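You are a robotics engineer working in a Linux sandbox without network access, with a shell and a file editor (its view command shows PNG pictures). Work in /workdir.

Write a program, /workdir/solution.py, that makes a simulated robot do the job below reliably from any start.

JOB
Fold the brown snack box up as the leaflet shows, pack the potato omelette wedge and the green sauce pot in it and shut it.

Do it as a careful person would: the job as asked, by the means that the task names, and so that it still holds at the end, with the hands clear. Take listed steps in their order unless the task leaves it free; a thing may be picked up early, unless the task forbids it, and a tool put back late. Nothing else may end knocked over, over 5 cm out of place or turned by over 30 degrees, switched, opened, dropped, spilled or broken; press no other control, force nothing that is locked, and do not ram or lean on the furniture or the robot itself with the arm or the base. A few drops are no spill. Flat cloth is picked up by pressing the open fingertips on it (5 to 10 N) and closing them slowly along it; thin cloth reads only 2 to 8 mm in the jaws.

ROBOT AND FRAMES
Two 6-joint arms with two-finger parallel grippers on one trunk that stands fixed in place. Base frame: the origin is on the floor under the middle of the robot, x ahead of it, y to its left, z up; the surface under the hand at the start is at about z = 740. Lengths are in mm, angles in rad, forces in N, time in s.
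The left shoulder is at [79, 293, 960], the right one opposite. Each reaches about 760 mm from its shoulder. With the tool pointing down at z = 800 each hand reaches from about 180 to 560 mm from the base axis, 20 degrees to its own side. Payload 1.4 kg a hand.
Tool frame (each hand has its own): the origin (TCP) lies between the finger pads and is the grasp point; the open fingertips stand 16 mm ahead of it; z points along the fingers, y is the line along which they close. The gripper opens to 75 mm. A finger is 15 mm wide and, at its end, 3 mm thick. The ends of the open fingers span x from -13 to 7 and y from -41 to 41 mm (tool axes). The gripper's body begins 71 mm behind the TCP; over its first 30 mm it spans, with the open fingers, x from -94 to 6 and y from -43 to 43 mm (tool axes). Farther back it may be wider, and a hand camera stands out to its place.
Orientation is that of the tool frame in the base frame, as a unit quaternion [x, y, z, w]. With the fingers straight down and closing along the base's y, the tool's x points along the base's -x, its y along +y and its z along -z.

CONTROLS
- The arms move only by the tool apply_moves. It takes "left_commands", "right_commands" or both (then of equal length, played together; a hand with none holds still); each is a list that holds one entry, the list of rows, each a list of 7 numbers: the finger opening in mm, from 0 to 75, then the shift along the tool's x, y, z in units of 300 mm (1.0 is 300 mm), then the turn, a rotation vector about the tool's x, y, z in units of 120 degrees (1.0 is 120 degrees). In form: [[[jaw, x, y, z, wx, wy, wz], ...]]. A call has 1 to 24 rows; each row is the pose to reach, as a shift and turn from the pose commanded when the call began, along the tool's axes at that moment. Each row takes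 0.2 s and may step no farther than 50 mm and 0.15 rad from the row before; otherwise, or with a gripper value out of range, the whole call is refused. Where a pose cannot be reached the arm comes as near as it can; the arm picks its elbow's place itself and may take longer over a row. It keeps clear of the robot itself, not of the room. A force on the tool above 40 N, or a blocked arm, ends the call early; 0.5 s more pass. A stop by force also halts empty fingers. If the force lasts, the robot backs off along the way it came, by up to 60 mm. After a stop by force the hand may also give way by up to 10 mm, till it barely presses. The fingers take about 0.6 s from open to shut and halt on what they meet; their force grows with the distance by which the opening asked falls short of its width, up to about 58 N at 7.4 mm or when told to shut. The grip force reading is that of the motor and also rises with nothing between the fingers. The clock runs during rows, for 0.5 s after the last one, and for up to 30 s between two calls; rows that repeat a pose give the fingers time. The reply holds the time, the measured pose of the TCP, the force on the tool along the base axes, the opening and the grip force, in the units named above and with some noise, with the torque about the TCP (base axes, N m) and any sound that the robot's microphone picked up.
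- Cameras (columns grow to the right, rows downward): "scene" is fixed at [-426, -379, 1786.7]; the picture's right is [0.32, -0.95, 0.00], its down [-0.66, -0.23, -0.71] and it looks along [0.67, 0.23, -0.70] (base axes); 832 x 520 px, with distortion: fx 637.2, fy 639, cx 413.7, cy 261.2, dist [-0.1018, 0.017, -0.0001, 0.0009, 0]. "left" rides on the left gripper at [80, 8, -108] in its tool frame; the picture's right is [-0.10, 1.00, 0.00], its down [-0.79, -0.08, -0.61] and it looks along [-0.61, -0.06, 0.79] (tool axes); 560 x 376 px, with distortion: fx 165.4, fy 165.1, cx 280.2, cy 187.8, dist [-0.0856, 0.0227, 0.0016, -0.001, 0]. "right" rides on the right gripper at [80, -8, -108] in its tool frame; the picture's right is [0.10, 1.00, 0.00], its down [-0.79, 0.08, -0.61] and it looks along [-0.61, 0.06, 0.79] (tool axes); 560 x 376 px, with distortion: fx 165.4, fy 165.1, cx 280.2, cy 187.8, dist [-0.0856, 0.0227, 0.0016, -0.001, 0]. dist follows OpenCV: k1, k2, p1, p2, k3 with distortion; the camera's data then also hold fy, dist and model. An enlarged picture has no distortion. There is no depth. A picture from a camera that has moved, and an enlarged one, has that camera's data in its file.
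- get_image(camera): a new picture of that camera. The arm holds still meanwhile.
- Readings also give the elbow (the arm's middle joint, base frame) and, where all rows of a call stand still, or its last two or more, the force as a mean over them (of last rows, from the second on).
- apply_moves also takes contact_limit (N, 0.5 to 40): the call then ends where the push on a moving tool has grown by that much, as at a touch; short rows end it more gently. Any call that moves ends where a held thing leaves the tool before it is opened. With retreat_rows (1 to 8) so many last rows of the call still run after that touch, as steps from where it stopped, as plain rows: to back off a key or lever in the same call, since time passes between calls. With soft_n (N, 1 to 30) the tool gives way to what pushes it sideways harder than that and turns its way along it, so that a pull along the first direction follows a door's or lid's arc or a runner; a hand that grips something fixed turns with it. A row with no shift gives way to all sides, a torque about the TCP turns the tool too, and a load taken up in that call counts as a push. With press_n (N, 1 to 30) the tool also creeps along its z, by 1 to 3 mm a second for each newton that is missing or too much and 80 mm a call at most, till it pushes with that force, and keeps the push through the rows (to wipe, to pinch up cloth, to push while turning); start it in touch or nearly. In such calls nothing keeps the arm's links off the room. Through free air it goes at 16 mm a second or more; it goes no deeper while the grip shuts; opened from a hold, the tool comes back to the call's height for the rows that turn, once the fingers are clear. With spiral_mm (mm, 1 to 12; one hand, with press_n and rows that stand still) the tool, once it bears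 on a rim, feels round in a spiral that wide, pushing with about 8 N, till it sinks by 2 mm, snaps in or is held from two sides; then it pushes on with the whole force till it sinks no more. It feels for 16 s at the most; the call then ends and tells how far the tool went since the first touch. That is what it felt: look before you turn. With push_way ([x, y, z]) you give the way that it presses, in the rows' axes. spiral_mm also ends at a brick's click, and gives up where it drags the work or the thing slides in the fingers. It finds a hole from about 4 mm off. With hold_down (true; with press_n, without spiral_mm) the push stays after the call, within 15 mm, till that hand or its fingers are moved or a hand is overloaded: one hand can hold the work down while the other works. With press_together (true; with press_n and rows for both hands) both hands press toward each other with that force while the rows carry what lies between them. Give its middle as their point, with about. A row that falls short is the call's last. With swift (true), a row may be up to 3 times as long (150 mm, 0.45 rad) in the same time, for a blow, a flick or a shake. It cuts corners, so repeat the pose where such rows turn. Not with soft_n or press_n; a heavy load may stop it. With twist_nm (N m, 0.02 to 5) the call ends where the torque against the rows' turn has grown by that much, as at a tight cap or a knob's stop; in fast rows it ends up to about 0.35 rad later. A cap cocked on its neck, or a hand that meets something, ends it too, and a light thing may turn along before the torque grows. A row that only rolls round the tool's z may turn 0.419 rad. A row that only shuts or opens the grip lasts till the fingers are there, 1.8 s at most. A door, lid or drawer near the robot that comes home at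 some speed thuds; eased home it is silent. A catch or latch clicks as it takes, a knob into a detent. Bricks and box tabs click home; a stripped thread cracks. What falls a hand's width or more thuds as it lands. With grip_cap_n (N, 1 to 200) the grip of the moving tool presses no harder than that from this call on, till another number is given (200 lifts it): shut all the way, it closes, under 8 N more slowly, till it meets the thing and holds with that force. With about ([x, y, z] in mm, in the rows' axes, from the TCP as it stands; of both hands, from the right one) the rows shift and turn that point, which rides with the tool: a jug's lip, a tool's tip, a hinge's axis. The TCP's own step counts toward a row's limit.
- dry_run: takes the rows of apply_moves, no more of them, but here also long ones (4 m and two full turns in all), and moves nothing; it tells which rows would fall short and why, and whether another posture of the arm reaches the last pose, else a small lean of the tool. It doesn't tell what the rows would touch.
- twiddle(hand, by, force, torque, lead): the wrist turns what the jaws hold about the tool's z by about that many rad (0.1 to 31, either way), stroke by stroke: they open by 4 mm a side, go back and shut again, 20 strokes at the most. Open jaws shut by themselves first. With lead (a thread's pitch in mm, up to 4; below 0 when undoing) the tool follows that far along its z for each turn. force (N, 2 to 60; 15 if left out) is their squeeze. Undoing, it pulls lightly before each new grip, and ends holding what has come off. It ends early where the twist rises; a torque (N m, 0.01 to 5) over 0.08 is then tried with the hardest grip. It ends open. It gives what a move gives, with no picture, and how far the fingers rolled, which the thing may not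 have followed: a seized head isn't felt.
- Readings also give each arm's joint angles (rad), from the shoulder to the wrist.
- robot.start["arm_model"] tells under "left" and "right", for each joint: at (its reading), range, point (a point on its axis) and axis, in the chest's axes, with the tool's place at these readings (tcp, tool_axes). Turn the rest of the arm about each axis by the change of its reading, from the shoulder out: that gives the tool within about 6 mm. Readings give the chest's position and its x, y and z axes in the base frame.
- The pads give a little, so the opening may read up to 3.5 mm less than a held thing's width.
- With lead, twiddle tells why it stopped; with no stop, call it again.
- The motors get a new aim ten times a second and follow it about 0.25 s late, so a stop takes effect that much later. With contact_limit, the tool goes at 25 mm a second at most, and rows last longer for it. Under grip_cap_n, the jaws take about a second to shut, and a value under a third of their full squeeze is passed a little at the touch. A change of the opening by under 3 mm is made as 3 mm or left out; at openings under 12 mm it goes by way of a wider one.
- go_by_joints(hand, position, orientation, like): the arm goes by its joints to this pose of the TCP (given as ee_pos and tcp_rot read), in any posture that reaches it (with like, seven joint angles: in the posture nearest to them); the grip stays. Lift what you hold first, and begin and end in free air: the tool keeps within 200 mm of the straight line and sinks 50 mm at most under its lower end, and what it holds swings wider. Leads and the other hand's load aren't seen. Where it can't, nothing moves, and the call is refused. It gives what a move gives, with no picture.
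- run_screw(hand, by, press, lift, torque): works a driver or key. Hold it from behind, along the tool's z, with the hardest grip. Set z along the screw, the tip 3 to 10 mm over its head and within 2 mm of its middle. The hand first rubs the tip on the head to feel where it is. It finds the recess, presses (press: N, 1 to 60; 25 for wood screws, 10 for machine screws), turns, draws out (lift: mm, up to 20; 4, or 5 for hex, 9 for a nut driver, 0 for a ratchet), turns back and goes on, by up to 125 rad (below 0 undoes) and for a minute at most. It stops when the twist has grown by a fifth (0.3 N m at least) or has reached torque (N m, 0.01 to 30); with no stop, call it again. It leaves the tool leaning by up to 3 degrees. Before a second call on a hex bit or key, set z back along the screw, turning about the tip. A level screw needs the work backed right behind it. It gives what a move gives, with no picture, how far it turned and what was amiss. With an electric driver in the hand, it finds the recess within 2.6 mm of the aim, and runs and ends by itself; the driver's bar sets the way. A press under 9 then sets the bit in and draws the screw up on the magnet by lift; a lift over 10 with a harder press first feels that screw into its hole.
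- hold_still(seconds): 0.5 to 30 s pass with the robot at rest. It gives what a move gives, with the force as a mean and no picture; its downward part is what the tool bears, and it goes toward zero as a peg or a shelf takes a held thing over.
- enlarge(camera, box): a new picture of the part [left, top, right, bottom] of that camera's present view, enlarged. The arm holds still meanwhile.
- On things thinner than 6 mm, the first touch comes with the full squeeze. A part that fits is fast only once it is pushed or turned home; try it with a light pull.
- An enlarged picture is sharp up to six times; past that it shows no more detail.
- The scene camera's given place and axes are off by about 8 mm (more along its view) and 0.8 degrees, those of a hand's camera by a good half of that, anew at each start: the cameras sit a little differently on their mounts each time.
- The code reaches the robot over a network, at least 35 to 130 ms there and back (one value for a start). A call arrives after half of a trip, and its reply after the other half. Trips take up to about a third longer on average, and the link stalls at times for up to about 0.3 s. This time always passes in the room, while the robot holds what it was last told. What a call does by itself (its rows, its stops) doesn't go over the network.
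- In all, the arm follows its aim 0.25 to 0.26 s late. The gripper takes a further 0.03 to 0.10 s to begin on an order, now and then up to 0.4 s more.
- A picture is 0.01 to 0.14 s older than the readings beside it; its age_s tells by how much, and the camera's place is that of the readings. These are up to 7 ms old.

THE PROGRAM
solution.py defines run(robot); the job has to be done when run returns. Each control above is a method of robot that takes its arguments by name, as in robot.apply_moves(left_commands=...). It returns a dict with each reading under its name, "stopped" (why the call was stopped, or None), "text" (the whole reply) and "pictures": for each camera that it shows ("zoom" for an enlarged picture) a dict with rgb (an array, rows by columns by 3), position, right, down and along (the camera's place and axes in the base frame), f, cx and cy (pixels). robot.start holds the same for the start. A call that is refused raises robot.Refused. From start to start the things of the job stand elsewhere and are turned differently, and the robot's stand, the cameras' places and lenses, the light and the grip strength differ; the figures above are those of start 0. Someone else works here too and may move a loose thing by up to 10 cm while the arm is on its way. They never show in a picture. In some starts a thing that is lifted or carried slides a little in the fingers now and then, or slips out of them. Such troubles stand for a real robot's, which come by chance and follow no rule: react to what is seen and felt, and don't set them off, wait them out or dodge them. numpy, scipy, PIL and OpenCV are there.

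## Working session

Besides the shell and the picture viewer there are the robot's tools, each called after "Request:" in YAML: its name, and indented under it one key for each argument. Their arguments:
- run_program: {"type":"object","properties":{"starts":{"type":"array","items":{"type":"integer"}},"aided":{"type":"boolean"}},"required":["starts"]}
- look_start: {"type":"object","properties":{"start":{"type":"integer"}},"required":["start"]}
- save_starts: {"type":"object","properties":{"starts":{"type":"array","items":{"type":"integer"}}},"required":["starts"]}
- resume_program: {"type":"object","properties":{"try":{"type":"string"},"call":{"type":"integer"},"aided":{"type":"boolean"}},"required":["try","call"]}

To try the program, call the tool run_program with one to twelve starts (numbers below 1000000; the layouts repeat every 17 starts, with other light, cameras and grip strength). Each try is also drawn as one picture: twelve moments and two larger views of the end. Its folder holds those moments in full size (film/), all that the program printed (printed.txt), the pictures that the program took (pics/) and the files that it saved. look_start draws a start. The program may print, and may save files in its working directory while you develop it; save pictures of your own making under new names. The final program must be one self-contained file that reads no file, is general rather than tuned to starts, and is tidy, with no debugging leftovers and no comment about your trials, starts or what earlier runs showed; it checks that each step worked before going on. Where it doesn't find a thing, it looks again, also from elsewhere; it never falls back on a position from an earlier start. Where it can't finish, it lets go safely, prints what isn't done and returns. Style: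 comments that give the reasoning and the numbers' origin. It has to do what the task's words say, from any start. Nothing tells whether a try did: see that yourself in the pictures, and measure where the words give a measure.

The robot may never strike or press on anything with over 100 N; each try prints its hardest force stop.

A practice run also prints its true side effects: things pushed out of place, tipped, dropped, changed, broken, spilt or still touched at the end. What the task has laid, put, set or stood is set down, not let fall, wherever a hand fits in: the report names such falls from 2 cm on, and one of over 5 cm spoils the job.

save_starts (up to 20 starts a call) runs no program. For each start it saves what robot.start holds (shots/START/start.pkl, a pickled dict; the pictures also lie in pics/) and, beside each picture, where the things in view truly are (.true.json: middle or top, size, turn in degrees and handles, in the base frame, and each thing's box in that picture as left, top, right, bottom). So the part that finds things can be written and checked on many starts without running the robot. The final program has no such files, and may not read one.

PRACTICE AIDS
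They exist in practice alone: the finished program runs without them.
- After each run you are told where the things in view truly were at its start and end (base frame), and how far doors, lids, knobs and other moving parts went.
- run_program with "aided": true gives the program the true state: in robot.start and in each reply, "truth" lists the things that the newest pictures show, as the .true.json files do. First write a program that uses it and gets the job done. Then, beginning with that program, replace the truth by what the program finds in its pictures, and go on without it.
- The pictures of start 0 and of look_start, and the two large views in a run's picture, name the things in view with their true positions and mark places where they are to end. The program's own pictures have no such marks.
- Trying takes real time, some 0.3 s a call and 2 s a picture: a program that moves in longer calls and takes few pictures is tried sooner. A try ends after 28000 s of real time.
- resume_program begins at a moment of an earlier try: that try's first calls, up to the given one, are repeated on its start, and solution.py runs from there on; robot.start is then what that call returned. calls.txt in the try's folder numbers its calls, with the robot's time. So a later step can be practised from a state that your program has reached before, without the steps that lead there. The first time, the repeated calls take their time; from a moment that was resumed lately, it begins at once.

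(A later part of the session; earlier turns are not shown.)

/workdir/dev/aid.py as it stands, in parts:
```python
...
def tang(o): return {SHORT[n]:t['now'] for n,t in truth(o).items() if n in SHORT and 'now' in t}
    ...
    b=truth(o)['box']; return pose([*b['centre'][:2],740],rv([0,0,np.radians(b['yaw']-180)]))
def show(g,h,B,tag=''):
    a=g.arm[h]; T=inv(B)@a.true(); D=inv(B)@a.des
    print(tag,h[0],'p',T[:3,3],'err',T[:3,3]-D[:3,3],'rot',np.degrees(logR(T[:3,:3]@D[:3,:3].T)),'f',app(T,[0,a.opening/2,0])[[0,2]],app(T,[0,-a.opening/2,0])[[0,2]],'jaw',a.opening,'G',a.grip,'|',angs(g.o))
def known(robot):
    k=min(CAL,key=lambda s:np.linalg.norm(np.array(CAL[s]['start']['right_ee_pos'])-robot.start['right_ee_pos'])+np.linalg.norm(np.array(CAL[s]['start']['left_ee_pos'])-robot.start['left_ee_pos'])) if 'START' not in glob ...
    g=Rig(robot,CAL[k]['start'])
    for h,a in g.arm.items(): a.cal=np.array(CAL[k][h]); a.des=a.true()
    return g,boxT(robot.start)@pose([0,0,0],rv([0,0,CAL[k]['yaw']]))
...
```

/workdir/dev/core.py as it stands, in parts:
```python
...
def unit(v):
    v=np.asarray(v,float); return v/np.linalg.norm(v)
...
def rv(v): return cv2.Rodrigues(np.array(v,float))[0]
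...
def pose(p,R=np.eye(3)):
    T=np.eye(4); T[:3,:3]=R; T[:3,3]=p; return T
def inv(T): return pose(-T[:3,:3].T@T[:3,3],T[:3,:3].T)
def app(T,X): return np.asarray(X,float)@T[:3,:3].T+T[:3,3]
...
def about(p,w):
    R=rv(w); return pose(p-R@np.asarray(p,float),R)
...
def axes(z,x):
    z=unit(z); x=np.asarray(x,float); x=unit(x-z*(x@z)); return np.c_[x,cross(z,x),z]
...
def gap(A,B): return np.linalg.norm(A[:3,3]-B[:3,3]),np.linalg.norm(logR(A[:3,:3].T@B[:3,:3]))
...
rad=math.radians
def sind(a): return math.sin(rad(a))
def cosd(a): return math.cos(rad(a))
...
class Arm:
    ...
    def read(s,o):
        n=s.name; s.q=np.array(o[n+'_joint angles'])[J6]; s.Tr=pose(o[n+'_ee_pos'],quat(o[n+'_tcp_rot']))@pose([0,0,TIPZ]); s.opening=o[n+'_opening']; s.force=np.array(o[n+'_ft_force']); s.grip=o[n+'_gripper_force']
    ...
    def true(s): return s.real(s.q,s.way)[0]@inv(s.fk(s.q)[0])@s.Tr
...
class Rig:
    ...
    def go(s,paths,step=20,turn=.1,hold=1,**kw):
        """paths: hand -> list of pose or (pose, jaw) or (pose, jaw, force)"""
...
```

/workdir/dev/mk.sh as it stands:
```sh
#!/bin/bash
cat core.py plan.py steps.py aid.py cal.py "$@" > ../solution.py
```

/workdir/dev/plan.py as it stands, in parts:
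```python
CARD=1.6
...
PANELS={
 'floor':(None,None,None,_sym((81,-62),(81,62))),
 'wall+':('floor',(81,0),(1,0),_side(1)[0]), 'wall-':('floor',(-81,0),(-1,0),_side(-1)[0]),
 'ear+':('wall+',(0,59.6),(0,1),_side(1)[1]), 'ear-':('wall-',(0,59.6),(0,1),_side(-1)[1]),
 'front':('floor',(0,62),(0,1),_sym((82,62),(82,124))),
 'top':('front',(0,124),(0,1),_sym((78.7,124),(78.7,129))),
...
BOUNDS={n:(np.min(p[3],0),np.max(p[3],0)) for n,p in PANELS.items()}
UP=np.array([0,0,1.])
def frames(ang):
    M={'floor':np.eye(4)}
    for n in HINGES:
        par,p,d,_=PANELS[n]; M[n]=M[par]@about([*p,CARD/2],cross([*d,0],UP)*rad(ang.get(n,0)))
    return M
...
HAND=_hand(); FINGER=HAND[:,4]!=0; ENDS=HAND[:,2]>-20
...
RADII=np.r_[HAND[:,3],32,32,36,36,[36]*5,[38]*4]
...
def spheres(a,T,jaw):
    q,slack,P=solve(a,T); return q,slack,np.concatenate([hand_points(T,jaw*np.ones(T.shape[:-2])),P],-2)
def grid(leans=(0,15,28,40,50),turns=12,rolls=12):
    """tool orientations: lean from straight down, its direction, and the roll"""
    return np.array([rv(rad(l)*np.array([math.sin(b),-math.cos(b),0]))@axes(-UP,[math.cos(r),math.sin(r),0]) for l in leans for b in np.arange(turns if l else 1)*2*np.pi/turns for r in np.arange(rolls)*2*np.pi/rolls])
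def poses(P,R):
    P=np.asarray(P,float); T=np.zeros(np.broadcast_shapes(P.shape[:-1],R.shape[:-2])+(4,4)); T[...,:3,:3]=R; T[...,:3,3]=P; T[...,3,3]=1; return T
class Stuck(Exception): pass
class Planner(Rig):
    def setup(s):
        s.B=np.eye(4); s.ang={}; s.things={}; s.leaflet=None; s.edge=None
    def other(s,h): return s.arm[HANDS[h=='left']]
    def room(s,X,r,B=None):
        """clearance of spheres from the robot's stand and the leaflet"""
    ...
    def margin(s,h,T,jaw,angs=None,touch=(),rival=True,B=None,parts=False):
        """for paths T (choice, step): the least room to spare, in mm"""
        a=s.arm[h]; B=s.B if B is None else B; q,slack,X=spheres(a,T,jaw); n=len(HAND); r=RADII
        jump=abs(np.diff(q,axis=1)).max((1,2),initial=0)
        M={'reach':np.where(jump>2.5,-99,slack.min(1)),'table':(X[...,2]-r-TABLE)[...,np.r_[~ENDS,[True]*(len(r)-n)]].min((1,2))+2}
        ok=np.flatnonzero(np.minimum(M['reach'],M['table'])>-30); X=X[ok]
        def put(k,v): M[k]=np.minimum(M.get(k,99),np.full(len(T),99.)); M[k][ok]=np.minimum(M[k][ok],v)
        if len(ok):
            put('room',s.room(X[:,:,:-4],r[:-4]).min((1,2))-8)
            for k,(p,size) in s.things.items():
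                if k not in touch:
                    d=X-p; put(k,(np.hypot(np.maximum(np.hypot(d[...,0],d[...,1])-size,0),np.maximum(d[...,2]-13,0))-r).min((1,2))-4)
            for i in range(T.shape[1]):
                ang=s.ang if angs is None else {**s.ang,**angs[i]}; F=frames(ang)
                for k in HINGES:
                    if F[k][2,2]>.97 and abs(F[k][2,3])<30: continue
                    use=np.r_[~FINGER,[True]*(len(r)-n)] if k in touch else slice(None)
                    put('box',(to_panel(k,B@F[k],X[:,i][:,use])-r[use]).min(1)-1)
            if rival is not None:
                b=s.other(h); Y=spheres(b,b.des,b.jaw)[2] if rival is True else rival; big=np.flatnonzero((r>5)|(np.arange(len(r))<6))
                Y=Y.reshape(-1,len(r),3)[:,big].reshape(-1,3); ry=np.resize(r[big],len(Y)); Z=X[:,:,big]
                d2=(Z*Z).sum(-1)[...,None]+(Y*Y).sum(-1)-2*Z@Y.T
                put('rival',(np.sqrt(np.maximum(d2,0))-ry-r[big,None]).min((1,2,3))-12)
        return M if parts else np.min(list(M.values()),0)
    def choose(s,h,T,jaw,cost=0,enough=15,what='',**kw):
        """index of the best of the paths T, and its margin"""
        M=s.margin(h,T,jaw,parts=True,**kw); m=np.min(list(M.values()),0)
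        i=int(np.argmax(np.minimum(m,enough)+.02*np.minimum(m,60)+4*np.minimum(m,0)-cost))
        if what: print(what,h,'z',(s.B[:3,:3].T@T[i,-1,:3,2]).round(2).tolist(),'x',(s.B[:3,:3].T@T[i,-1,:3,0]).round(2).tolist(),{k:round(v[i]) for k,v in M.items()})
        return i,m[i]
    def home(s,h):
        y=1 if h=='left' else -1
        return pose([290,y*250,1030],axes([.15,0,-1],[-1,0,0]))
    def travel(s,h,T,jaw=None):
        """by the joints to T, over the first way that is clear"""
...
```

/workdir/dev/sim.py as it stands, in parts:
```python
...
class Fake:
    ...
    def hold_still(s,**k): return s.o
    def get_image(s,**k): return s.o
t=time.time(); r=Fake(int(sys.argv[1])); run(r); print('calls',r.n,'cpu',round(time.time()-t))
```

View /workdir/pics/m.png

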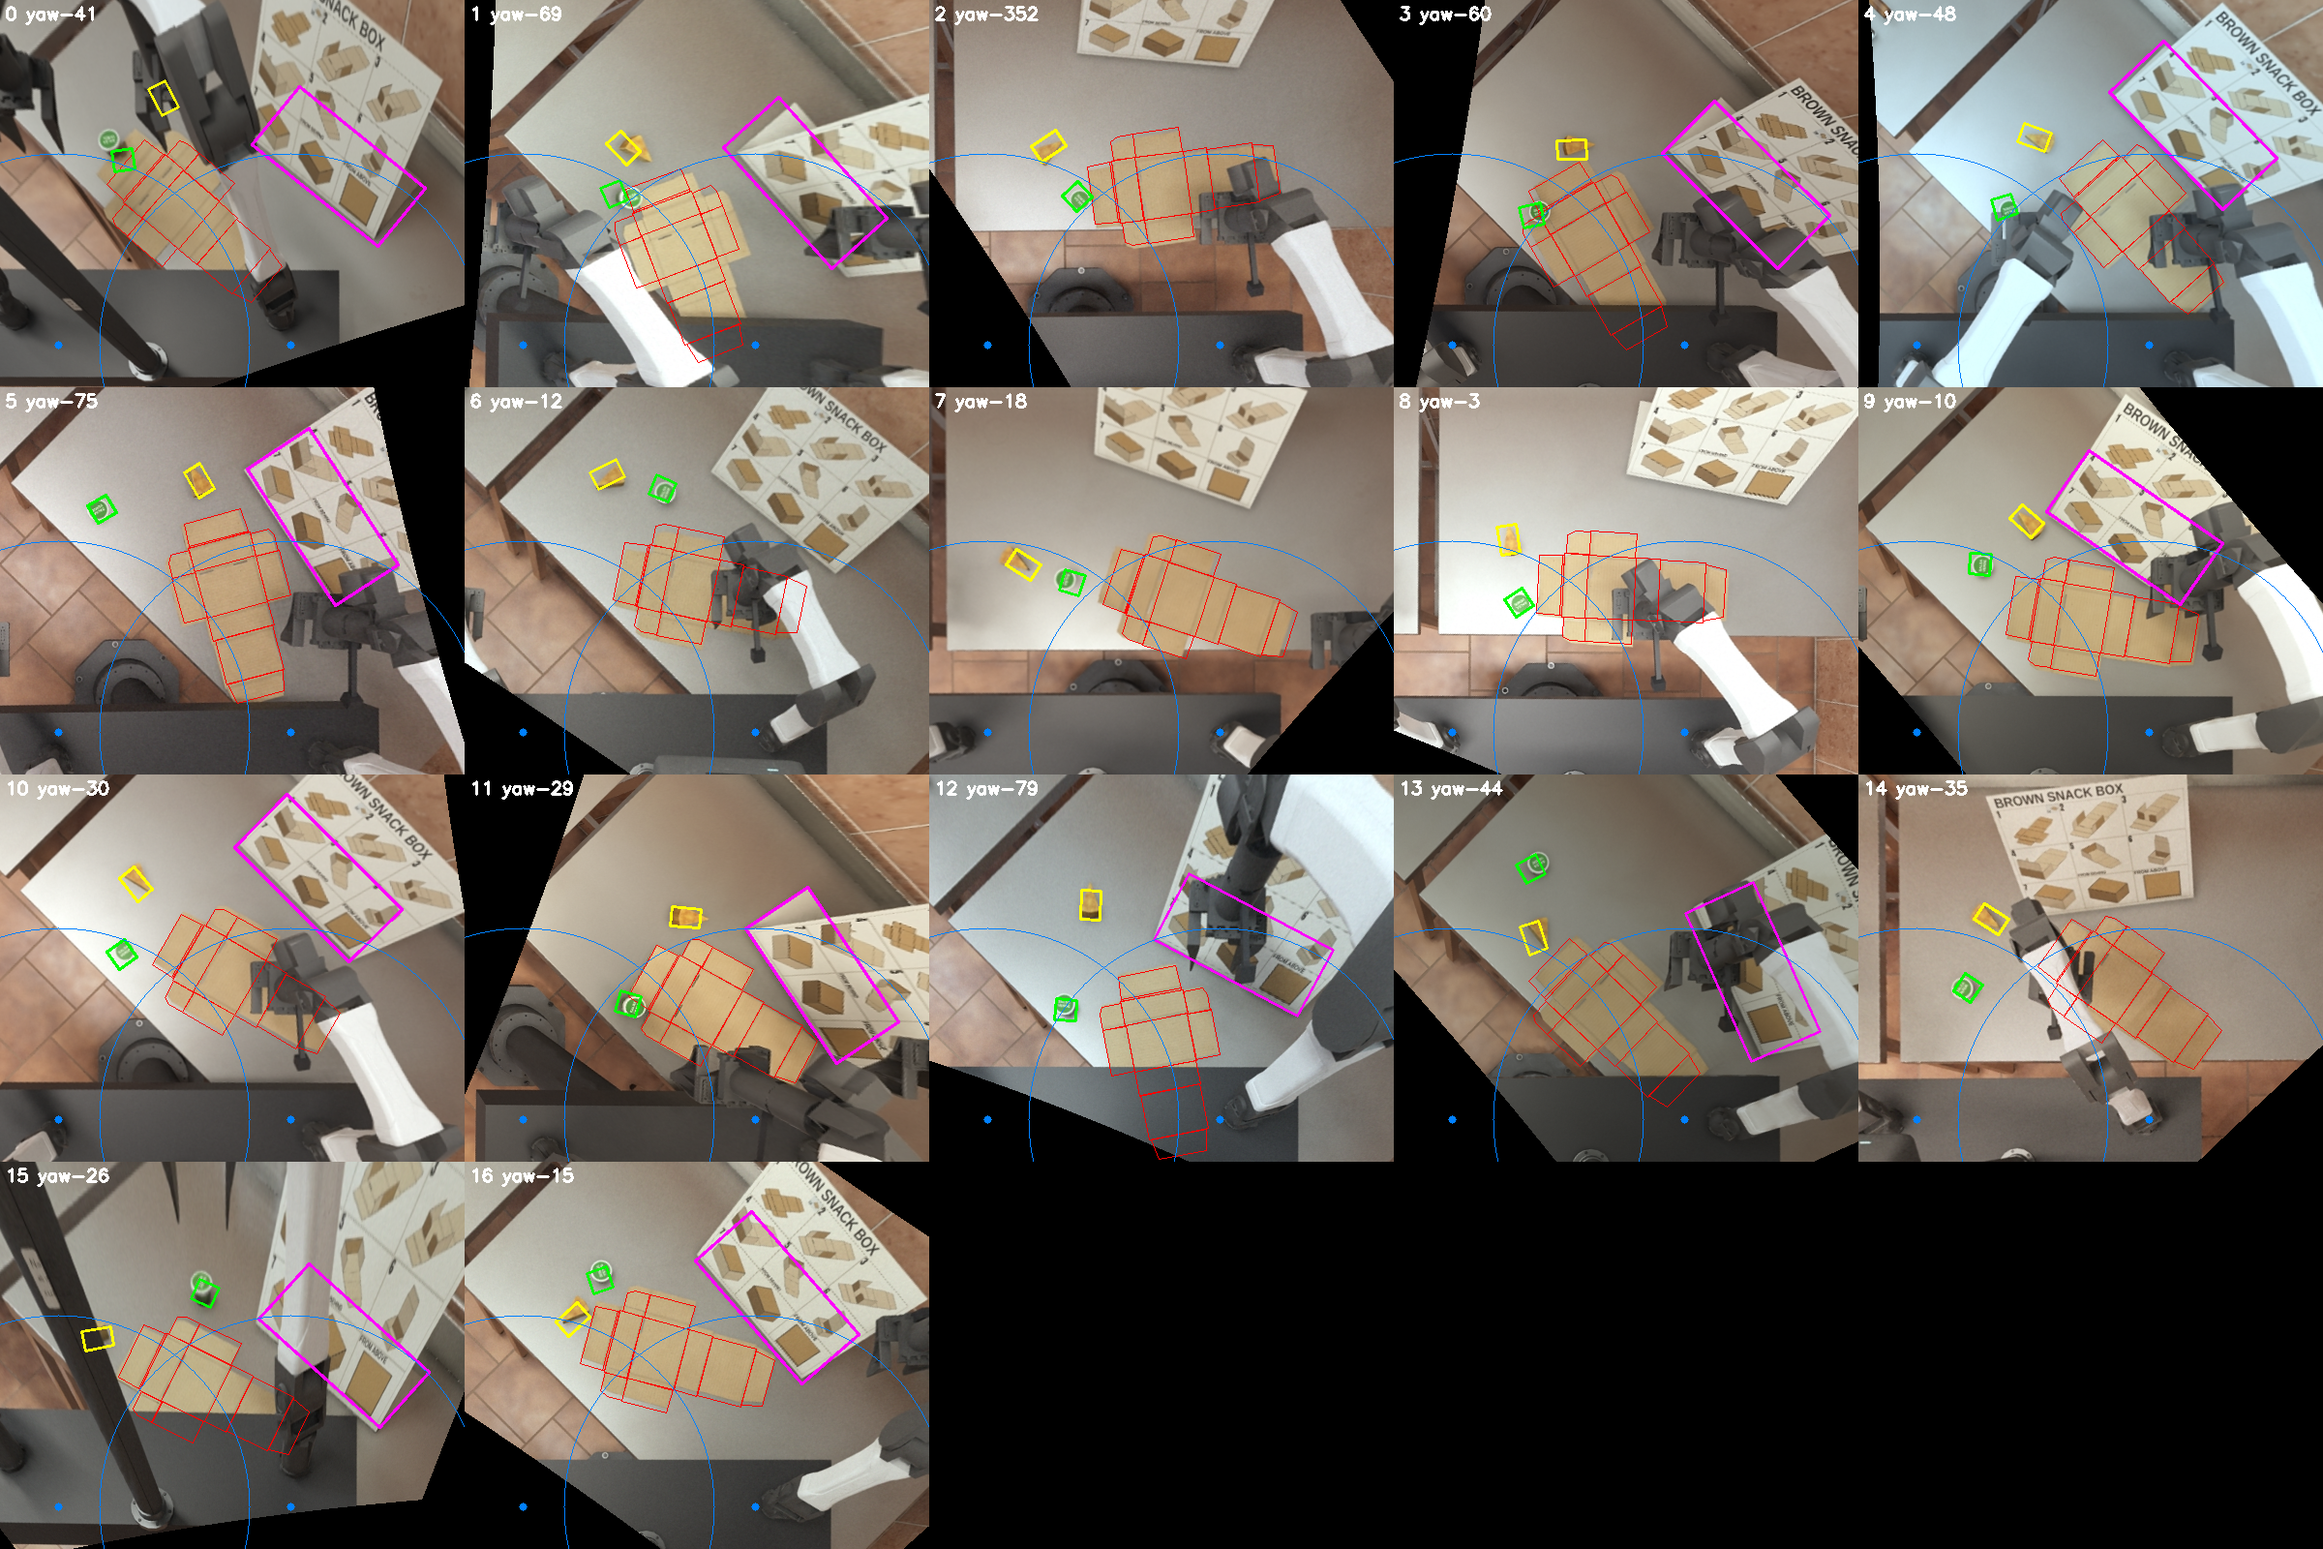

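```bash
cd /workdir/dev; python - <<'E'
s=open('plan.py').read()
s=s.replace("""            put('room',s.room(X[:,:,:-4],r[:-4]).min((1,2))-8)
""","""            put('room',s.room(X[:,:,:-4],r[:-4]).min((1,2))-8); put('trunk',trunk(T[ok]).min(1))
""")
s=s.replace("""                put('rival',(np.sqrt(np.maximum(d2,0))-ry-r[big,None]).min((1,2,3))-12)""","""                put('rival',apart(X,spheres(b,b.des,b.jaw)[2]).min(1))""")
i=s.index("                b=s.other(h); Y=spheres"); j=s.index("                put('rival'")
s=s[:i]+"                b=s.other(h)\n"+s[j:]
s=s.replace("class Stuck","""BIG=np.flatnonzero((RADII>5)|(np.arange(len(RADII))<6))
BULK=RADII.copy(); BULK[len(HAND)-8:len(HAND)-5]=62; BULK[len(HAND):len(HAND)+4]=48,48,68,40
def apart(X,Y):
    \"\"\"room between two arms' spheres\"\"\"
    X,Y,r=X[...,BIG,:],Y[...,BIG,:],BULK[BIG]
    d2=(X*X).sum(-1)[...,:,None]+(Y*Y).sum(-1)[...,None,:]-2*X@np.swapaxes(Y,-1,-2)
    return (np.sqrt(np.maximum(d2,0))-r[:,None]-r).min((-1,-2))-12
def trunk(T):
    P=np.array([[0,0,-16],[-44,0,-90],[-44,0,-182]])@np.swapaxes(T[...,:3,:3],-1,-2)+T[...,None,:3,3]
    return (P[...,0]-[206,246,240]+np.maximum(P[...,2]-950,0)).min(-1)
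class Stuck""")
s=s.replace("return pose([290,y*250,1030]","return pose([300,y*270,1030]")
open('plan.py','w').write(s)
E
cat > steps.py <<'E'
GRID=grid((0,12,24,36,46))
def level(leans=(0,15,28,40),rolls=24):
    """orientations with both fingertips at one height"""
    return np.array([axes(-UP,[math.cos(r),math.sin(r),0])@rv([0,rad(l),0]) for l in sorted({*leans,*(-l for l in leans)}) for r in np.arange(rolls)*2*np.pi/rolls])
LEVEL=level()
def lean(R): return np.degrees(np.arccos(np.clip(-R[...,2,2],-1,1)))
def shift(T,d):
    T=T.copy(); T[...,:3,3]+=d; return T
def low(R,jaw=0):
    """how far the lowest corner of the fingertips lies under their middle"""
    return 5.5*abs(R[...,2,0])+(jaw/2+1.5)*abs(R[...,2,1])
def outline(T,jaw):
    z=np.arange(0,62,2.); t=np.interp(z,[0,30,72],[2,7,23]); x0=-np.interp(z,[0,45,62],[5,45,65]); one=np.ones_like(z)
    X=np.concatenate([np.c_[x,s*(jaw/2+w),-z] for s in(1,-1) for x,w in((6*one,t),(x0,t*.6),(6*one,0*t),(x0,0*t))])
    return X@np.swapaxes(T[...,:3,:3],-1,-2)+T[...,None,:3,3]
def to_touch(T,jaw,name,F,d):
    """slide the hands T along d till the fingers just touch the panel's outer face or its edge; also how far up the finger that is"""
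    X=app(inv(F),outline(T,jaw)); d=F[:3,:3].T@d; lo,hi=BOUNDS[name]; t=-X[...,2]/d[2]; Q=X[...,:2]+t[...,None]*d[:2]
    t=np.where(((Q>lo-1)&(Q<hi+1)).all(-1),t,-99); far=t.max(-1)
    return shift(T,np.where(far>-99,far,0)[...,None]*(F[:3,:3]@d)),t.argmax(-1)%31*2.
def crease(n):
    """frame on a crease of the flat blank, x across the panel; and the panel's width"""
    _,p,d,poly=PANELS[n]; mid=np.mean(poly,0); p=mid+np.dot(p-mid,d)*np.array(d)
    return pose([*p,0],axes(UP,[*d,0])),((poly-p)@d).max()
class Folder(Planner):
    def way(s,v): return s.B[:3,:3]@np.asarray(v,float)
    def clear(s,h):
        if gap(s.arm[h].des,s.home(h))[0]>1: s.travel(h,s.home(h))
    def holds(s,spots):
        P=np.array([[x,y,CARD] for x,y in spots]); R=np.tile(LEVEL,(len(P),1,1)); P=np.repeat(P,len(LEVEL),0); P[:,2]+=low(R)
        T=s.B@poses(P,R); return np.stack([shift(T,UP*75),T],1)
    def press(s,h,T,force=14,jaw=60):
        s.travel(h,shift(T,UP*75),jaw); s.go({h:[shift(T,UP*8),shift(T,UP*4),T]+[(T,jaw,-UP*force*k) for k in(.3,.6,1)]})
    def release(s,h,up=75):
        a=s.arm[h]; s.go({h:[a.des,shift(a.des,UP*8),shift(a.des,UP*up)]},hold=0)
    def drag(s,h,goal):
        T=s.holds([(0,0),(0,-30),(0,30)]); T=np.concatenate([T,(goal@inv(s.B)@T)[:,1:]],1)
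        i,m=s.choose(h,T[:,:2],75,cost=lean(T[:,0])*.1-4*np.minimum(s.margin(h,T[:,1:],75,B=s.B@pose(UP*999)),0),what='drag')
        s.press(h,T[i,1],7,75); d=T[i,2,:3,3]-T[i,1,:3,3]
        s.go({h:[(T[i,1],75,unit(d)*1-UP*7),(T[i,2],75,unit(d)*1-UP*7),(T[i,2],75,-UP*3)]},step=12,turn=.05); s.release(h)
    def pinch_paths(s,n,top):
        C,L=crease(n); out=[]
        for y in(0,-25,25):
            for flip in(1,-1):
                R=rv([0,rad(3),0])@axes(-UP,[0,flip,0]); T=pose([L+4-37.5,y,.8],R)
                out.append([shift(T,UP*75),T]+[about([L-66,y,0],[0,-rad(k),0])@T for k in(top/2,top+3)])
        return s.B@C@np.array(out)
    def pinch(s,h,n):
        a=s.arm[h]; C,L=crease(n); C=s.B@C
        for top in(40,34,28,22):
            T=s.pinch_paths(n,top); i,m=s.choose(h,T,75,cost=np.repeat([0,1,1],2),touch=(n,),what='pinch')
            if m>0: break
        T=T[i,1]; s.press(h,T,22,75); a.jaw=44; s.go({h:[(T,44,-UP*22)]},hold=4,grip_cap_n=7); w=a.opening
        T=shift(T,C[:3,0]*(C[:3,0]@(a.true()-T)[:3,3])); p=T[:3,3]-C[:3,0]*w/2
        s.go({h:[(about(p,-C[:3,1]*rad(k))@T,44,-UP*16) for k in(3,6,9,*np.arange(top+3,10,-5)[::-1])]},hold=3); print(w,end=' '); show(s,h,s.B,'lifted'); ok=a.opening>48
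        T=a.des; s.go({h:[(T,44,-UP*3),(shift(T,UP*2),75 if ok else 44),(shift(T,UP*8),75),shift(T,UP*70)]},grip_cap_n=200,hold=0)
        return ok
    def pair(s,h,T,jaw,cost,angs,touch,spots,hjaw=50,what=''):
        """a stroke for the hand h and a hold for the other that leave each other the most room"""
        o=s.other(h); best=None; m=s.margin(h,T,jaw,angs=angs,touch=touch,rival=None); score=np.minimum(m,15)+4*np.minimum(m,0)-cost; H=s.holds(spots)
        mh=np.min([s.margin(o.name,H,hjaw,rival=None)]+[s.margin(o.name,H[:,1:],hjaw,angs=[k],rival=None) for k in angs[1:]],0); sh=np.minimum(mh,15)+4*np.minimum(mh,0)-lean(H[:,0])*.1
        J=np.argsort(-sh)[:250]; Y=spheres(o,H[J,-1],hjaw)[2]
        for i in np.argsort(-score)[:25]:
            c=apart(spheres(s.arm[h],T[i],jaw)[2][:,None],Y).min(0)
            v=score[i]+sh[J]+.5*np.minimum(c,25)+4*np.minimum(c,0); j=v.argmax()
            if best is None or v[j]>best[0]: best=v[j],i,J[j],(m[i],mh[J[j]],c[j])
        _,i,j,m=best; f=lambda T:f"z{(s.B[:3,:3].T@T[:3,2]).round(1).tolist()} x{(s.B[:3,:3].T@T[:3,0]).round(1).tolist()} p{app(inv(s.B),T[:3,3]).round()}"
        print(what,h,f(T[i,-1]),'hold',f(H[j,-1]),np.round(m),{k:round(v[0]) for k,v in s.margin(h,T[i:i+1],jaw,angs=angs,touch=touch,rival=None,parts=True).items() if v[0]<15})
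        return i,H[j,1]
    def flat_pose(s,n,y,R,k):
        C,L=crease(n); u=np.array([cosd(k),0,sind(k)]); bite=np.interp(k,[15,55,90],[8,10,15]); P=np.array([0,y,.8])+L*u-bite*(UP if k<80 else u)
        P=app(C,P)+0*R[...,0]; P[...,2]=np.maximum(P[...,2],2+low(R)); d=C[:3,:3]@([1,0,0] if k<115 else [sind(k),0,-cosd(k)])
        return s.B@to_touch(poses(P,R),0,n,frames({n:k})[n],d)[0],s.way(d)
    def sweep(s,h,W,force,parts=4):
        T,d=W[0][:2]; s.travel(h,shift(T,UP*75+d*12),0); s.go({h:[shift(T,d*12+UP*6),shift(T,d*12),T]},step=10,hold=0)
        for part in np.array_split(np.arange(len(W)),parts):
            s.go({h:[(W[i][0],W[i][2] if len(W[i])>2 else 0,-force*W[i][1]) for i in part]},hold=0); show(s,h,s.B)
    def fold(s,h,n,y,spots,peak=165,wait=3):
        o=s.other(h).name; k0=s.ang[n]; d=crease(n)[0][:3,0]
        R=GRID; X=outline(poses(np.zeros(3),R),0); adv=lambda lo,hi:np.where((X[...,2]>lo-low(R)[:,None])&(X[...,2]<hi-low(R)[:,None]),-X@d,-99).max(1)
        over=adv(-1,16)-adv(-1,4); R=R[over<2.6]; over=over[over<2.6]
        K=[k0,k0,50,90,125,peak]; T=np.stack([s.flat_pose(n,y,R,k)[0] for k in K],1); T[:,0]=shift(T[:,0],UP*60+s.way(d*15))
        i,H=s.pair(h,T,0,lean(R)*.05+over*2,[{n:k} for k in K],(n,),spots,what=n)
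        s.clear(h); s.press(o,H,16,50); K=[k0,*np.arange(peak,k0+3,-7)[::-1]]; W=[s.flat_pose(n,y,R[i],k) for k in K]
        s.sweep(h,W,2,2); s.r.hold_still(seconds=wait)
        back=[T for (T,_),k in zip(W,K) if k>65][::-2]
        s.go({h:back+[shift(back[-1],s.way(d*8)+UP*70)]},hold=0); s.release(o); print(angs(s.o))
    def ear_pose(s,n,R,k):
        F=frames({**s.ang,n:k})[n]; sx=1 if n=='ear+' else -1; P=app(F,[sx*92,59.6+43,0])+0*R[...,0]; P[...,2]=np.maximum(P[...,2],6+low(R)); d=-F[:3,2]*[1,1,0]
        T,up=to_touch(poses(P,R),0,n,F,unit(d)); return s.B@T,s.way(unit(d)),up
    def ear(s,h,n,peak=135):
        o=s.other(h).name; k0=s.ang[n]; K=[k0,k0,30,70,105,peak]; R=GRID; Q=[s.ear_pose(n,R,k) for k in K]
        T=np.stack([q[0] for q in Q],1); T[:,0]=shift(T[:,0],UP*75+Q[0][1]*12); up=np.array([q[2] for q in Q]).T
        i,H=s.pair(h,T,0,lean(R)*.05+up@[0,.03,.05,.03,.03,.05],[{n:k} for k in K],(n,),[(x,y) for x in(0,-25,25) for y in(-35,-95,-150)],what=n); print(up[i])
        s.clear(h); s.press(o,H,16,50); K=[k0,*np.arange(peak,k0+3,-10)[::-1]]; W=[s.ear_pose(n,R[i],k)[:2] for k in K]
        s.sweep(h,W,1); s.r.hold_still(seconds=2)
        back=[T for (T,_),k in zip(W,K) if k>50][::-2]
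        s.go({h:back+[shift(back[-1],UP*80)]},hold=0); s.release(o); print(angs(s.o))
    def front_path(s,flip,side):
        """the rear fingertip leads the inner wall up, over and down"""
        f0,g0=s.ang['front'],s.ang['top']+s.ang['inner']; g1=max(g0+10,45); out=[]
        for f,g in [(f,np.interp(f,[f0,91],[g0,g1])) for f in np.linspace(f0,91,max(2,round((91-f0)/6)))]+[(91,g) for g in np.arange(g1+9,130,9)]:
            ang={'front':f,'top':g/2,'inner':g/2}; F=frames(ang)['inner']; P=app(F,[0,129+np.interp(f+g,[20,100],[48,42]),0]); n=-F[:3,2]
            tilt=np.interp(f+g,[60,120,180],[48,40,0]); jaw=np.interp(P[2],[45,95],[0,45]) if f<90 else 45; jaw=0 if jaw<12 else jaw
            R=rv([-rad(tilt),0,0])@axes(-UP,[flip,0,0])@rv([0,rad(side),0]); c=R[:,1]*np.sign(R[1,1])
            if f+g<50: n=unit([0,1,-(f+g)/50]); P[2]=max(P[2]-np.interp(f+g,[20,50],[10,0]),3+low(R))
            if g<=95: T=to_touch(pose(P+c*jaw/2,R),jaw,'inner',F,n)[0]
            else: T=pose([0,65-22.5,62-40*math.tan(rad(g-90))+low(R)],R)
            out.append((T,n if g<90 else UP,jaw,ang))
        return out
    def front(s,h):
        o=s.other(h).name; alts=[s.front_path(flip,side) for flip in(1,-1) for side in(0,10,-10,20,-20)]; pick=np.linspace(0,len(alts[0])-1,8).round().astype(int)
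        T=s.B@np.array([[A[k][0] for k in pick] for A in alts]); A=alts[0]
        ears=lambda k:{e:max(s.ang[e],k['front']) for e in('ear+','ear-')}
        i,H=s.pair(h,T,np.array([A[k][2] for k in pick]),np.tile([0,2,2,5,5],2),[{**A[k][3],**ears(A[k][3])} for k in pick],('front','top','inner','ear+','ear-'),[(x,y) for x in(0,-25,25) for y in(-25,-45)],what='front')
        s.clear(h); s.press(o,H,18,50); W=[(s.B@T,s.way(n),jaw) for T,n,jaw,_ in alts[i]]
        T=W[0][0]; s.travel(h,shift(T,s.way([0,25,60])),0); s.go({h:[shift(T,s.way([0,25,6])),shift(T,s.way([0,25,0])),T]},step=10,hold=0); show(s,h,s.B,'under')
        for part in np.array_split(np.arange(len(W)),9):
            s.go({h:[(W[i][0],W[i][2],-1.5*W[i][1]) for i in part]},hold=0); show(s,h,s.B)
        T=W[-1][0]; at=lambda w:shift(T,s.way([0,22.5-w/2-2,-6]))
        s.go({h:[(at(w),w) for w in(45,38,31,24,17,12)]},hold=1); show(s,h,s.B,'closing')
        s.go({h:[(at(6),0)]},hold=6,grip_cap_n=25); show(s,h,s.B,'shut'); print([l for l in s.o['text'].split('\n') if 'sound' in l or 'click' in l])
        s.go({h:[(at(6),30),(at(6),30),shift(at(6),UP*90)]},grip_cap_n=200); s.release(o); print(angs(s.o))
E
python - <<'E'
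s=open('/workdir/dev/aid.py').read()
i=s.index("def show"); j=s.index("def known"); k=s.index("def setup")
s=s[:i]+'''def show(g,h,B,tag=''):
    a=g.arm[h]; T=inv(B)@a.true(); D=inv(B)@a.des
    print(tag,h[0],'p',T[:3,3].round(),'err',(T[:3,3]-D[:3,3]).round(),'jaw',round(a.opening),'G',round(a.grip),'|',angs(g.o),*[l for l in g.o['text'].split('\\n') if 'sound' in l or 'click' in l])
'''+s[k:]
s=s.replace("""f"{n}={a:.1f}" for n,a in sorted(tang(o).items()) if abs(a)>.15)+f" box {b.get('centre')} {b.get('yaw')} t{b.get('tilt')}\"""","""f"{n}={a:.0f}" for n,a in sorted(tang(o).items()) if abs(a)>.6)+' box %d %d %d %d t%d'%(*b.get('centre',[0]*3),b.get('yaw',0),b.get('tilt',0))""")
open('/workdir/dev/aid.py','w').write(s)
E
cat > e14.py <<'E'
def run(robot):
    g=setup(robot); g.clear('left')
    g.drag('right',pose([392,-70,740],rv([0,0,rad(-25)]))); see(g); print(angs(g.o))
    for n in('wall+','wall-','inner'):
        for k in range(3):
            ok=g.pinch('right',n) if n!='inner' else (g.clear('right'),g.pinch('left',n))[1]; see(g); print(angs(g.o))
            if ok: break
    for n,y in(('wall+',-15),('wall-',15)):
        g.fold('right',n,y,[(x,y) for x in(0,-25,25) for y in(95,-100,-150)]); see(g)
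    for n in('ear+','ear-'):
        g.clear('right'); g.ear('left',n); see(g)
    g.front('left')
E
./mk.sh e14.py
python - <<'E'
s=open('/workdir/dev/sim.py').read()
s=s.replace("t=time.time(); r=","""_see=see; STATE={}
def see(g):
    _see(g); g.ang.update({k:v for k,v in STATE.items() if k!='B'}); g.B=STATE.get('B',g.B)
def hook(name,f):
    old=getattr(Folder,name)
    def new(s,*a,**k):
        r=old(s,*a,**k); f(*a); return True
    setattr(Folder,name,new)
hook('drag',lambda h,B:STATE.update(B=B)); hook('pinch',lambda h,n:STATE.update({n:14})); hook('fold',lambda h,n,*a:STATE.update({n:88})); hook('ear',lambda h,n:STATE.update({n:70})); hook('front',lambda h:STATE.update({'ear+':90,'ear-':90,'front':90,'top':90,'inner':90}))
def show(*a): pass
def angs(o): return ''
t=time.time(); r=""")
open('/workdir/dev/sim.py','w').write(s)
E
python sim.py 16 | grep .
```

```text
drag right z [0.0, 0.0, -1.0] x [-0.71, 0.71, 0.0] {'reach': 55, 'table': 24, 'room': 99, 'trunk': 99, 'pot': 99, 'wedge': 99, 'rival': 99}
pinch right z [0.64, -0.0, -0.77] x [0.0, -1.0, 0.0] {'reach': 31, 'table': 14, 'room': 88, 'trunk': 99, 'pot': 99, 'wedge': 99, 'rival': 99}
44.0 
pinch right z [-0.64, 0.0, -0.77] x [0.0, -1.0, 0.0] {'reach': 52, 'table': 14, 'room': 99, 'trunk': 61, 'pot': 99, 'wedge': 99, 'rival': 99}
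44.0 
pinch left z [0.0, 0.64, -0.77] x [-1.0, 0.0, 0.0] {'reach': 8, 'table': 14, 'room': 99, 'trunk': 99, 'pot': 83, 'wedge': 36, 'rival': 99}
44.0 
wall+ right z[-0.0, 0.4, -0.9] x[-1.0, 0.0, 0.0] p[ 37. -15.  16.] hold z[0.0, 0.0, -1.0] x[0.3, 1.0, 0.0] p[-25.  95.   2.] [27. 17. 23.] {}
wall- right z[0.2, 0.0, -1.0] x[-0.0, -1.0, -0.0] p[-36. -15.  14.] hold z[0.1, -0.2, -1.0] x[0.2, -0.9, 0.3] p[25. 95.  3.] [ 1. 10.  4.] {'trunk': 1}Traceback (most recent call last):
  File "/workdir/dev/sim.py", line 34, in <module>
    t=time.time(); r=Fake(int(sys.argv[1])); run(r); print('calls',r.n,'cpu',round(time.time()-t))
                                             ~~~^^^
  File "<string>", line 421, in run
  File "/workdir/dev/sim.py", line 29, in new
    r=old(s,*a,**k); f(*a); return True
  File "<string>", line 349, in ear
KeyError: 'ear+'
```

```bash
cd /workdir/dev; sed -i 's/s.B=np.eye(4); s.ang={};/s.B=np.eye(4); s.ang=dict.fromkeys(HINGES,0.);/' plan.py; ./mk.sh e14.py; python sim.py 16 | grep . | tail -n +8
```

```text
wall+ right z[-0.0, 0.4, -0.9] x[-1.0, 0.0, 0.0] p[ 37. -15.  16.] hold z[0.0, 0.0, -1.0] x[0.3, 1.0, 0.0] p[-25.  95.   2.] [27. 17. 23.] {}
wall- right z[0.2, 0.0, -1.0] x[-0.0, -1.0, -0.0] p[-36. -15.  14.] hold z[0.1, -0.2, -1.0] x[0.2, -0.9, 0.3] p[25. 95.  3.] [ 1. 10.  4.] {'trunk': 1}
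ear+ left z[0.4, -0.2, -0.9] x[-0.0, -1.0, 0.2] p[47. 33. 13.] hold z[0.0, 0.0, -1.0] x[-0.7, 0.7, 0.0] p[ -25. -150.    2.] [16. 24. 41.] {}
[60. 60. 44.  0.  0.  0.]
ear- left z[0.1, -0.2, -1.0] x[-0.5, -0.9, 0.1] p[-46.  34.  13.] hold z[0.0, 0.0, -1.0] x[-0.3, 1.0, 0.0] p[  25. -150.    2.] [15. 15. 54.] {}
[14. 14. 48.  0.  0.  0.]
front left z[0.3, 0.0, -0.9] x[-0.9, -0.0, -0.3] p[-0. 42. 35.] hold z[0.0, 0.6, -0.8] x[-0.0, -0.8, -0.6] p[ 25. -45.   5.] [ 7. 15.  5.] {'table': 15, 'wedge': 7}
[]
calls 82 cpu 10
```

Request:
run_program:
  starts: [16]
  aided: true

```text
start 16: the program ran to its end; ended at 267 s after 97 calls; force stops 0; side effects: none; picture: runs/022_start16/film.png
truly, at the start (base frame, mm): brown snack box middle [454.0, -51.0, 741.0], turned 165.0 degrees; potato omelette wedge middle [543.0, 170.0, 752.0], turned -49.0 degrees; brown snack box inside top [454.0, -53.0, 742.0], turned 165.0 degrees; green sauce pot middle [644.0, 100.0, 752.0], turned -161.0 degrees; brown snack box lid flap middle [383.0, -310.0, 741.0], turned to 0.0 degrees (shut 90.0, open 0.0); leaflet middle [599.0, -357.0, 873.0], turned -139.0 degrees; brown snack box lid middle [406.0, -228.0, 741.0], turned to -0.0 degrees (shut 90.0, open 0.0); brown snack box back wall middle [429.0, -141.0, 741.0], turned to -0.0 degrees (shut 90.0, open 0.0)
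truly, at the end (base frame, mm): brown snack box middle [401.0, -57.0, 741.0], turned 167.0 degrees; potato omelette wedge middle [543.0, 170.0, 752.0], turned -49.0 degrees; brown snack box inside top [401.0, -59.0, 742.0], turned 167.0 degrees; green sauce pot middle [644.0, 100.0, 752.0], turned -161.0 degrees; brown snack box back wall middle [380.0, -148.0, 741.0], turned to 0.0 degrees (shut 90.0, open 0.0); brown snack box left side wall middle [486.0, -77.0, 772.0], turned to 79.0 degrees (shut 90.0, open 0.0); brown snack box right ear middle [361.0, 19.0, 776.0], turned to 79.1 degrees (shut 90.0, open 0.0); brown snack box left ear middle [474.0, -6.0, 777.0], turned to 75.9 degrees (shut 90.0, open 0.0); brown snack box front wall middle [423.0, 33.0, 741.0], turned to 0.0 degrees (shut 90.0, open 0.0); brown snack box right side wall middle [318.0, -38.0, 772.0], turned to 81.4 degrees (shut 90.0, open 0.0); brown snack box wall top middle [431.0, 66.0, 741.0], turned to 0.2 degrees (shut 90.0, open 0.0); brown snack box lid middle [359.0, -235.0, 741.0], turned to -0.0 degrees (shut 90.0, open 0.0); brown snack box inner wall middle [438.0, 98.0, 741.0], turned to -0.2 degrees (shut 90.0, open 0.0); brown snack box lid flap middle [340.0, -318.0, 741.0], turned to 0.0 degrees (shut 90.0, open 0.0); leaflet middle [599.0, -357.0, 873.0], turned -139.0 degrees
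truly, parts that move: brown snack box lid flap turns from 90 (shut) to 0 (open) degrees: 0 at the start, 0 to 0 on the way, 0 at the end; brown snack box lid turns from 90 (shut) to 0 (open) degrees: -0 at the start, -0.1 to 0.1 on the way, -0 at the end; brown snack box back wall turns from 90 (shut) to 0 (open) degrees: -0 at the start, -0.1 to 0.3 on the way, 0 at the end; brown snack box right ear turns from 90 (shut) to 0 (open) degrees: -0 at the start, -32.4 to 142 on the way, 79.1 at the end; brown snack box inner wall turns from 90 (shut) to 0 (open) degrees: -0 at the start, -0.4 to -0 on the way, -0.2 at the end; brown snack box wall top turns from 90 (shut) to 0 (open) degrees: -0 at the start, -0 to 0.8 on the way, 0.2 at the end; brown snack box front wall turns from 90 (shut) to 0 (open) degrees: -0 at the start, -0.4 to -0 on the way, 0 at the end; brown snack box right side wall turns from 90 (shut) to 0 (open) degrees: -0 at the start, -0 to 155.5 on the way, 81.4 at the end
18.] err [ 1. -3.  3.] jaw 0 G 45 | ear+=107 ear-=-13 top=1 wall+=83 wall-=88 box 401 -58 741 167 t0
 l p [51. 30. 19.] err [ 3. -2.  5.] jaw 0 G 46 | ear+=136 ear-=-13 top=1 wall+=79 wall-=88 box 401 -58 741 167 t0
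ear+=76 ear-=-13 top=1 wall+=79 wall-=88 box 401 -58 741 167 t0
ear- left z[-0.0, -0.6, -0.8] x[-0.9, -0.4, 0.3] p[-46.  34.  13.] hold z[0.0, 0.0, -1.0] x[-0.5, 0.9, 0.0] p[  25. -150.    2.] [15. 24. 94.] {'box': 15}
[24. 24. 10.  0.  0.  0.]
 l p [-76. 106.  13.] err [6. 1. 1.] jaw 0 G 45 | ear+=76 ear-=19 top=1 wall+=79 wall-=88 box 401 -58 741 167 t0
 l p [-45.  85.  14.] err [ 3. -1.  1.] jaw 0 G 45 | ear+=76 ear-=57 top=1 wall+=79 wall-=89 box 401 -58 741 167 t0
 l p [-39.  59.  15.] err [-0. -2.  2.] jaw 0 G 45 | ear+=76 ear-=97 top=1 wall+=79 wall-=87 box 401 -58 741 167 t0
 l p [-52.  31.  12.] err [-5. -2. -1.] jaw 0 G 46 | ear+=76 ear-=142 top=1 wall+=79 wall-=81 box 401 -58 741 167 t0
ear+=76 ear-=79 top=1 wall+=79 wall-=81 box 401 -58 741 167 t0
front left z[0.3, -0.0, -0.9] x[-0.9, 0.0, -0.3] p[ 0. 42. 35.] hold z[0.0, 0.6, -0.8] x[-0.0, -0.8, -0.6] p[ 25. -45.   5.] [16. 20.  5.] {}
under l p [ -1. 178.   4.] err [-1.  1. -1.] jaw 0 G 45 | ear+=76 ear-=79 wall+=79 wall-=81 box 401 -58 741 167 t0
 l p [ -3. 173.  20.] err [-3. -2. -0.] jaw 0 G 45 | ear+=76 ear-=79 wall+=79 wall-=81 box 401 -58 741 167 t0
 l p [ -2. 153.  63.] err [-2. -6.  3.] jaw 24 G 0 | ear+=76 ear-=79 wall+=79 wall-=81 box 401 -58 741 167 t0
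 l p [ -5. 124.  82.] err [-5. -6.  2.] jaw 45 G 0 | ear+=76 ear-=79 wall+=79 wall-=81 box 401 -58 741 167 t0
 l p [-5. 85. 89.] err [-5. -5. -1.] jaw 45 G 0 | ear+=76 ear-=79 wall+=79 wall-=81 box 401 -58 741 167 t0
 l p [-3. 46. 87.] err [-3. -4. -1.] jaw 45 G 0 | ear+=76 ear-=79 wall+=79 wall-=81 box 401 -58 741 167 t0
 l p [-4. 40. 72.] err [-4. -0. -6.] jaw 45 G 0 | ear+=76 ear-=79 wall+=79 wall-=81 box 401 -58 741 167 t0
 l p [-5. 39. 64.] err [-5.  1. -5.] jaw 45 G 0 | ear+=76 ear-=79 wall+=79 wall-=81 box 401 -58 741 167 t0
 l p [-6. 45. 45.] err [-6.  3. -6.] jaw 45 G 0 | ear+=76 ear-=79 wall+=79 wall-=81 box 401 -58 741 167 t0
 l p [-5. 46. 29.] err [-5.  3. -6.] jaw 45 G 0 | ear+=76 ear-=79 wall+=79 wall-=81 box 401 -58 741 167 t0
closing l p [-2. 57. 27.] err [-2.  0. -2.] jaw 12 G 0 | ear+=76 ear-=79 wall+=79 wall-=81 box 401 -58 741 167 t0
shut l p [-1. 61. 26.] err [-1.  1. -2.] jaw 0 G 46 | ear+=76 ear-=79 wall+=79 wall-=81 box 401 -58 741 167 t0
[]
ear+=76 ear-=79 wall+=79 wall-=81 box 401 -57 741 167 t0
```

```bash
cd /workdir; head -c 3500 runs/022_start16/printed.txt
```

```text
drag right z [0.0, 0.0, -1.0] x [-0.71, 0.71, 0.0] {'reach': 55, 'table': 24, 'room': 99, 'trunk': 99, 'pot': 99, 'wedge': 99, 'rival': 99}
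 box 409 -59 741 165 t0
pinch right z [0.64, 0.0, -0.77] x [0.0, -1.0, 0.0] {'reach': -1, 'table': 14, 'room': 93, 'trunk': 99, 'pot': 99, 'wedge': 99, 'rival': 99}
pinch right z [0.56, 0.0, -0.83] x [0.0, -1.0, 0.0] {'reach': -1, 'table': 16, 'room': 93, 'trunk': 99, 'pot': 99, 'wedge': 99, 'rival': 99}
pinch right z [0.47, -0.0, -0.88] x [0.0, -1.0, 0.0] {'reach': -1, 'table': 18, 'room': 93, 'trunk': 99, 'pot': 99, 'wedge': 99, 'rival': 99}
pinch right z [0.37, -0.0, -0.93] x [0.0, -1.0, 0.0] {'reach': -1, 'table': 20, 'room': 93, 'trunk': 99, 'pot': 99, 'wedge': 99, 'rival': 99}
64.8 lifted r p [105. -26.   8.] err [-2. -1. -7.] jaw 64 G 5 | wall+=24 box 410 -59 741 165 t0
wall+=5 box 392 -59 741 167 t0
pinch right z [-0.64, -0.0, -0.77] x [-0.0, -1.0, 0.0] {'reach': 25, 'table': 14, 'room': 91, 'trunk': 45, 'pot': 99, 'wedge': 99, 'rival': 99}
56.0 lifted r p [-108.   -1.   16.] err [ 2. -1. -4.] jaw 56 G 10 | wall+=5 wall-=40 box 388 -58 741 167 t0
wall+=6 wall-=12 box 400 -59 741 167 t0
pinch left z [0.0, 0.64, -0.77] x [-1.0, -0.0, 0.0] {'reach': -1, 'table': 14, 'room': 99, 'trunk': 99, 'pot': 99, 'wedge': 35, 'rival': 99}
pinch left z [-0.0, 0.56, -0.83] x [-1.0, -0.0, 0.0] {'reach': 23, 'table': 16, 'room': 99, 'trunk': 99, 'pot': 99, 'wedge': 35, 'rival': 99}
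72.8 lifted l p [-25. 139.  10.] err [ -0. -11. -13.] jaw 42 G 0 | wall+=6 wall-=12 box 401 -58 741 167 t0
wall+=6 wall-=12 box 401 -58 741 167 t0
pinch left z [0.0, 0.64, -0.77] x [-1.0, -0.0, 0.0] {'reach': -2, 'table': 14, 'room': 99, 'trunk': 99, 'pot': 99, 'wedge': 34, 'rival': 99}
pinch left z [-0.0, 0.56, -0.83] x [-1.0, -0.0, 0.0] {'reach': 22, 'table': 16, 'room': 99, 'trunk': 99, 'pot': 99, 'wedge': 34, 'rival': 99}
72.8 lifted l p [-26. 139.  10.] err [ -1. -11. -13.] jaw 44 G 0 | wall+=6 wall-=12 box 401 -57 741 167 t0
wall+=6 wall-=12 box 401 -59 741 167 t0
pinch left z [0.0, 0.64, -0.77] x [-1.0, -0.0, 0.0] {'reach': -2, 'table': 14, 'room': 99, 'trunk': 99, 'pot': 99, 'wedge': 35, 'rival': 99}
pinch left z [-0.0, 0.56, -0.83] x [-1.0, -0.0, 0.0] {'reach': 22, 'table': 16, 'room': 99, 'trunk': 99, 'pot': 99, 'wedge': 35, 'rival': 99}
71.0 lifted l p [-26. 142.  10.] err [ -1. -10. -13.] jaw 43 G 0 | top=1 wall+=6 wall-=12 box 402 -57 741 167 t0
top=1 wall+=6 wall-=12 box 401 -57 741 167 t0
wall+ right z[0.0, 0.6, -0.8] x[-1.0, 0.0, 0.0] p[ 37. -15.  16.] hold z[0.0, 0.0, -1.0] x[-0.0, -1.0, 0.0] p[-25.  95.   2.] [19. 17. 36.] {}
 r p [ 93. -13.  47.] err [-5.  2. -1.] jaw 0 G 45 | top=1 wall+=86 wall-=12 box 401 -57 741 167 t0
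 r p [ 49. -11.  24.] err [12.  4.  7.] jaw 0 G 45 | ear+=-11 top=1 wall+=148 wall-=12 box 401 -57 741 167 t0
ear+=-4 top=1 wall+=85 wall-=12 box 401 -57 741 167 t0
wall- right z[0.0, 0.4, -0.9] x[-0.0, -0.9, -0.4] p[-37. -15.  16.] hold z[0.2, -0.6, -0.8] x[-0.2, 0.7, -0.6] p[25. 95.  5.] [-1. 12. 13.] {'trunk': -1}
 r p [-87. -16.  50.] err [ 2. -1.  3.] jaw 0 G 45 | ear+=-4 top=1 wall+=85 wall-=87 box 401 -57 741 167 t0
 r p [-40. -16.  24.] err [-3. -1.  7.] jaw 0 G 45 | ear+=-4 ear-=-14 top=1 wall+=85 wall-=151 box 401 -57 741 167 t0
ear+=-4 ear-=-13 top=1 wall+=85 wall-=88 box 401 -58 741 167 t0
ear+ left z[0.5, -0.3, -0.8] x[-0.5, -0.9, -0.0] p[49. 32. 14.] hold z[0.0, 0.0, -1.0] x[-0.3, 1.0, 0.0] p[  25. -150.    2.] [17. 24. 25.] {}
[60. 60. 36.  0.  0.  0.]
 l p [ 76. 108.   7.] err [-
```

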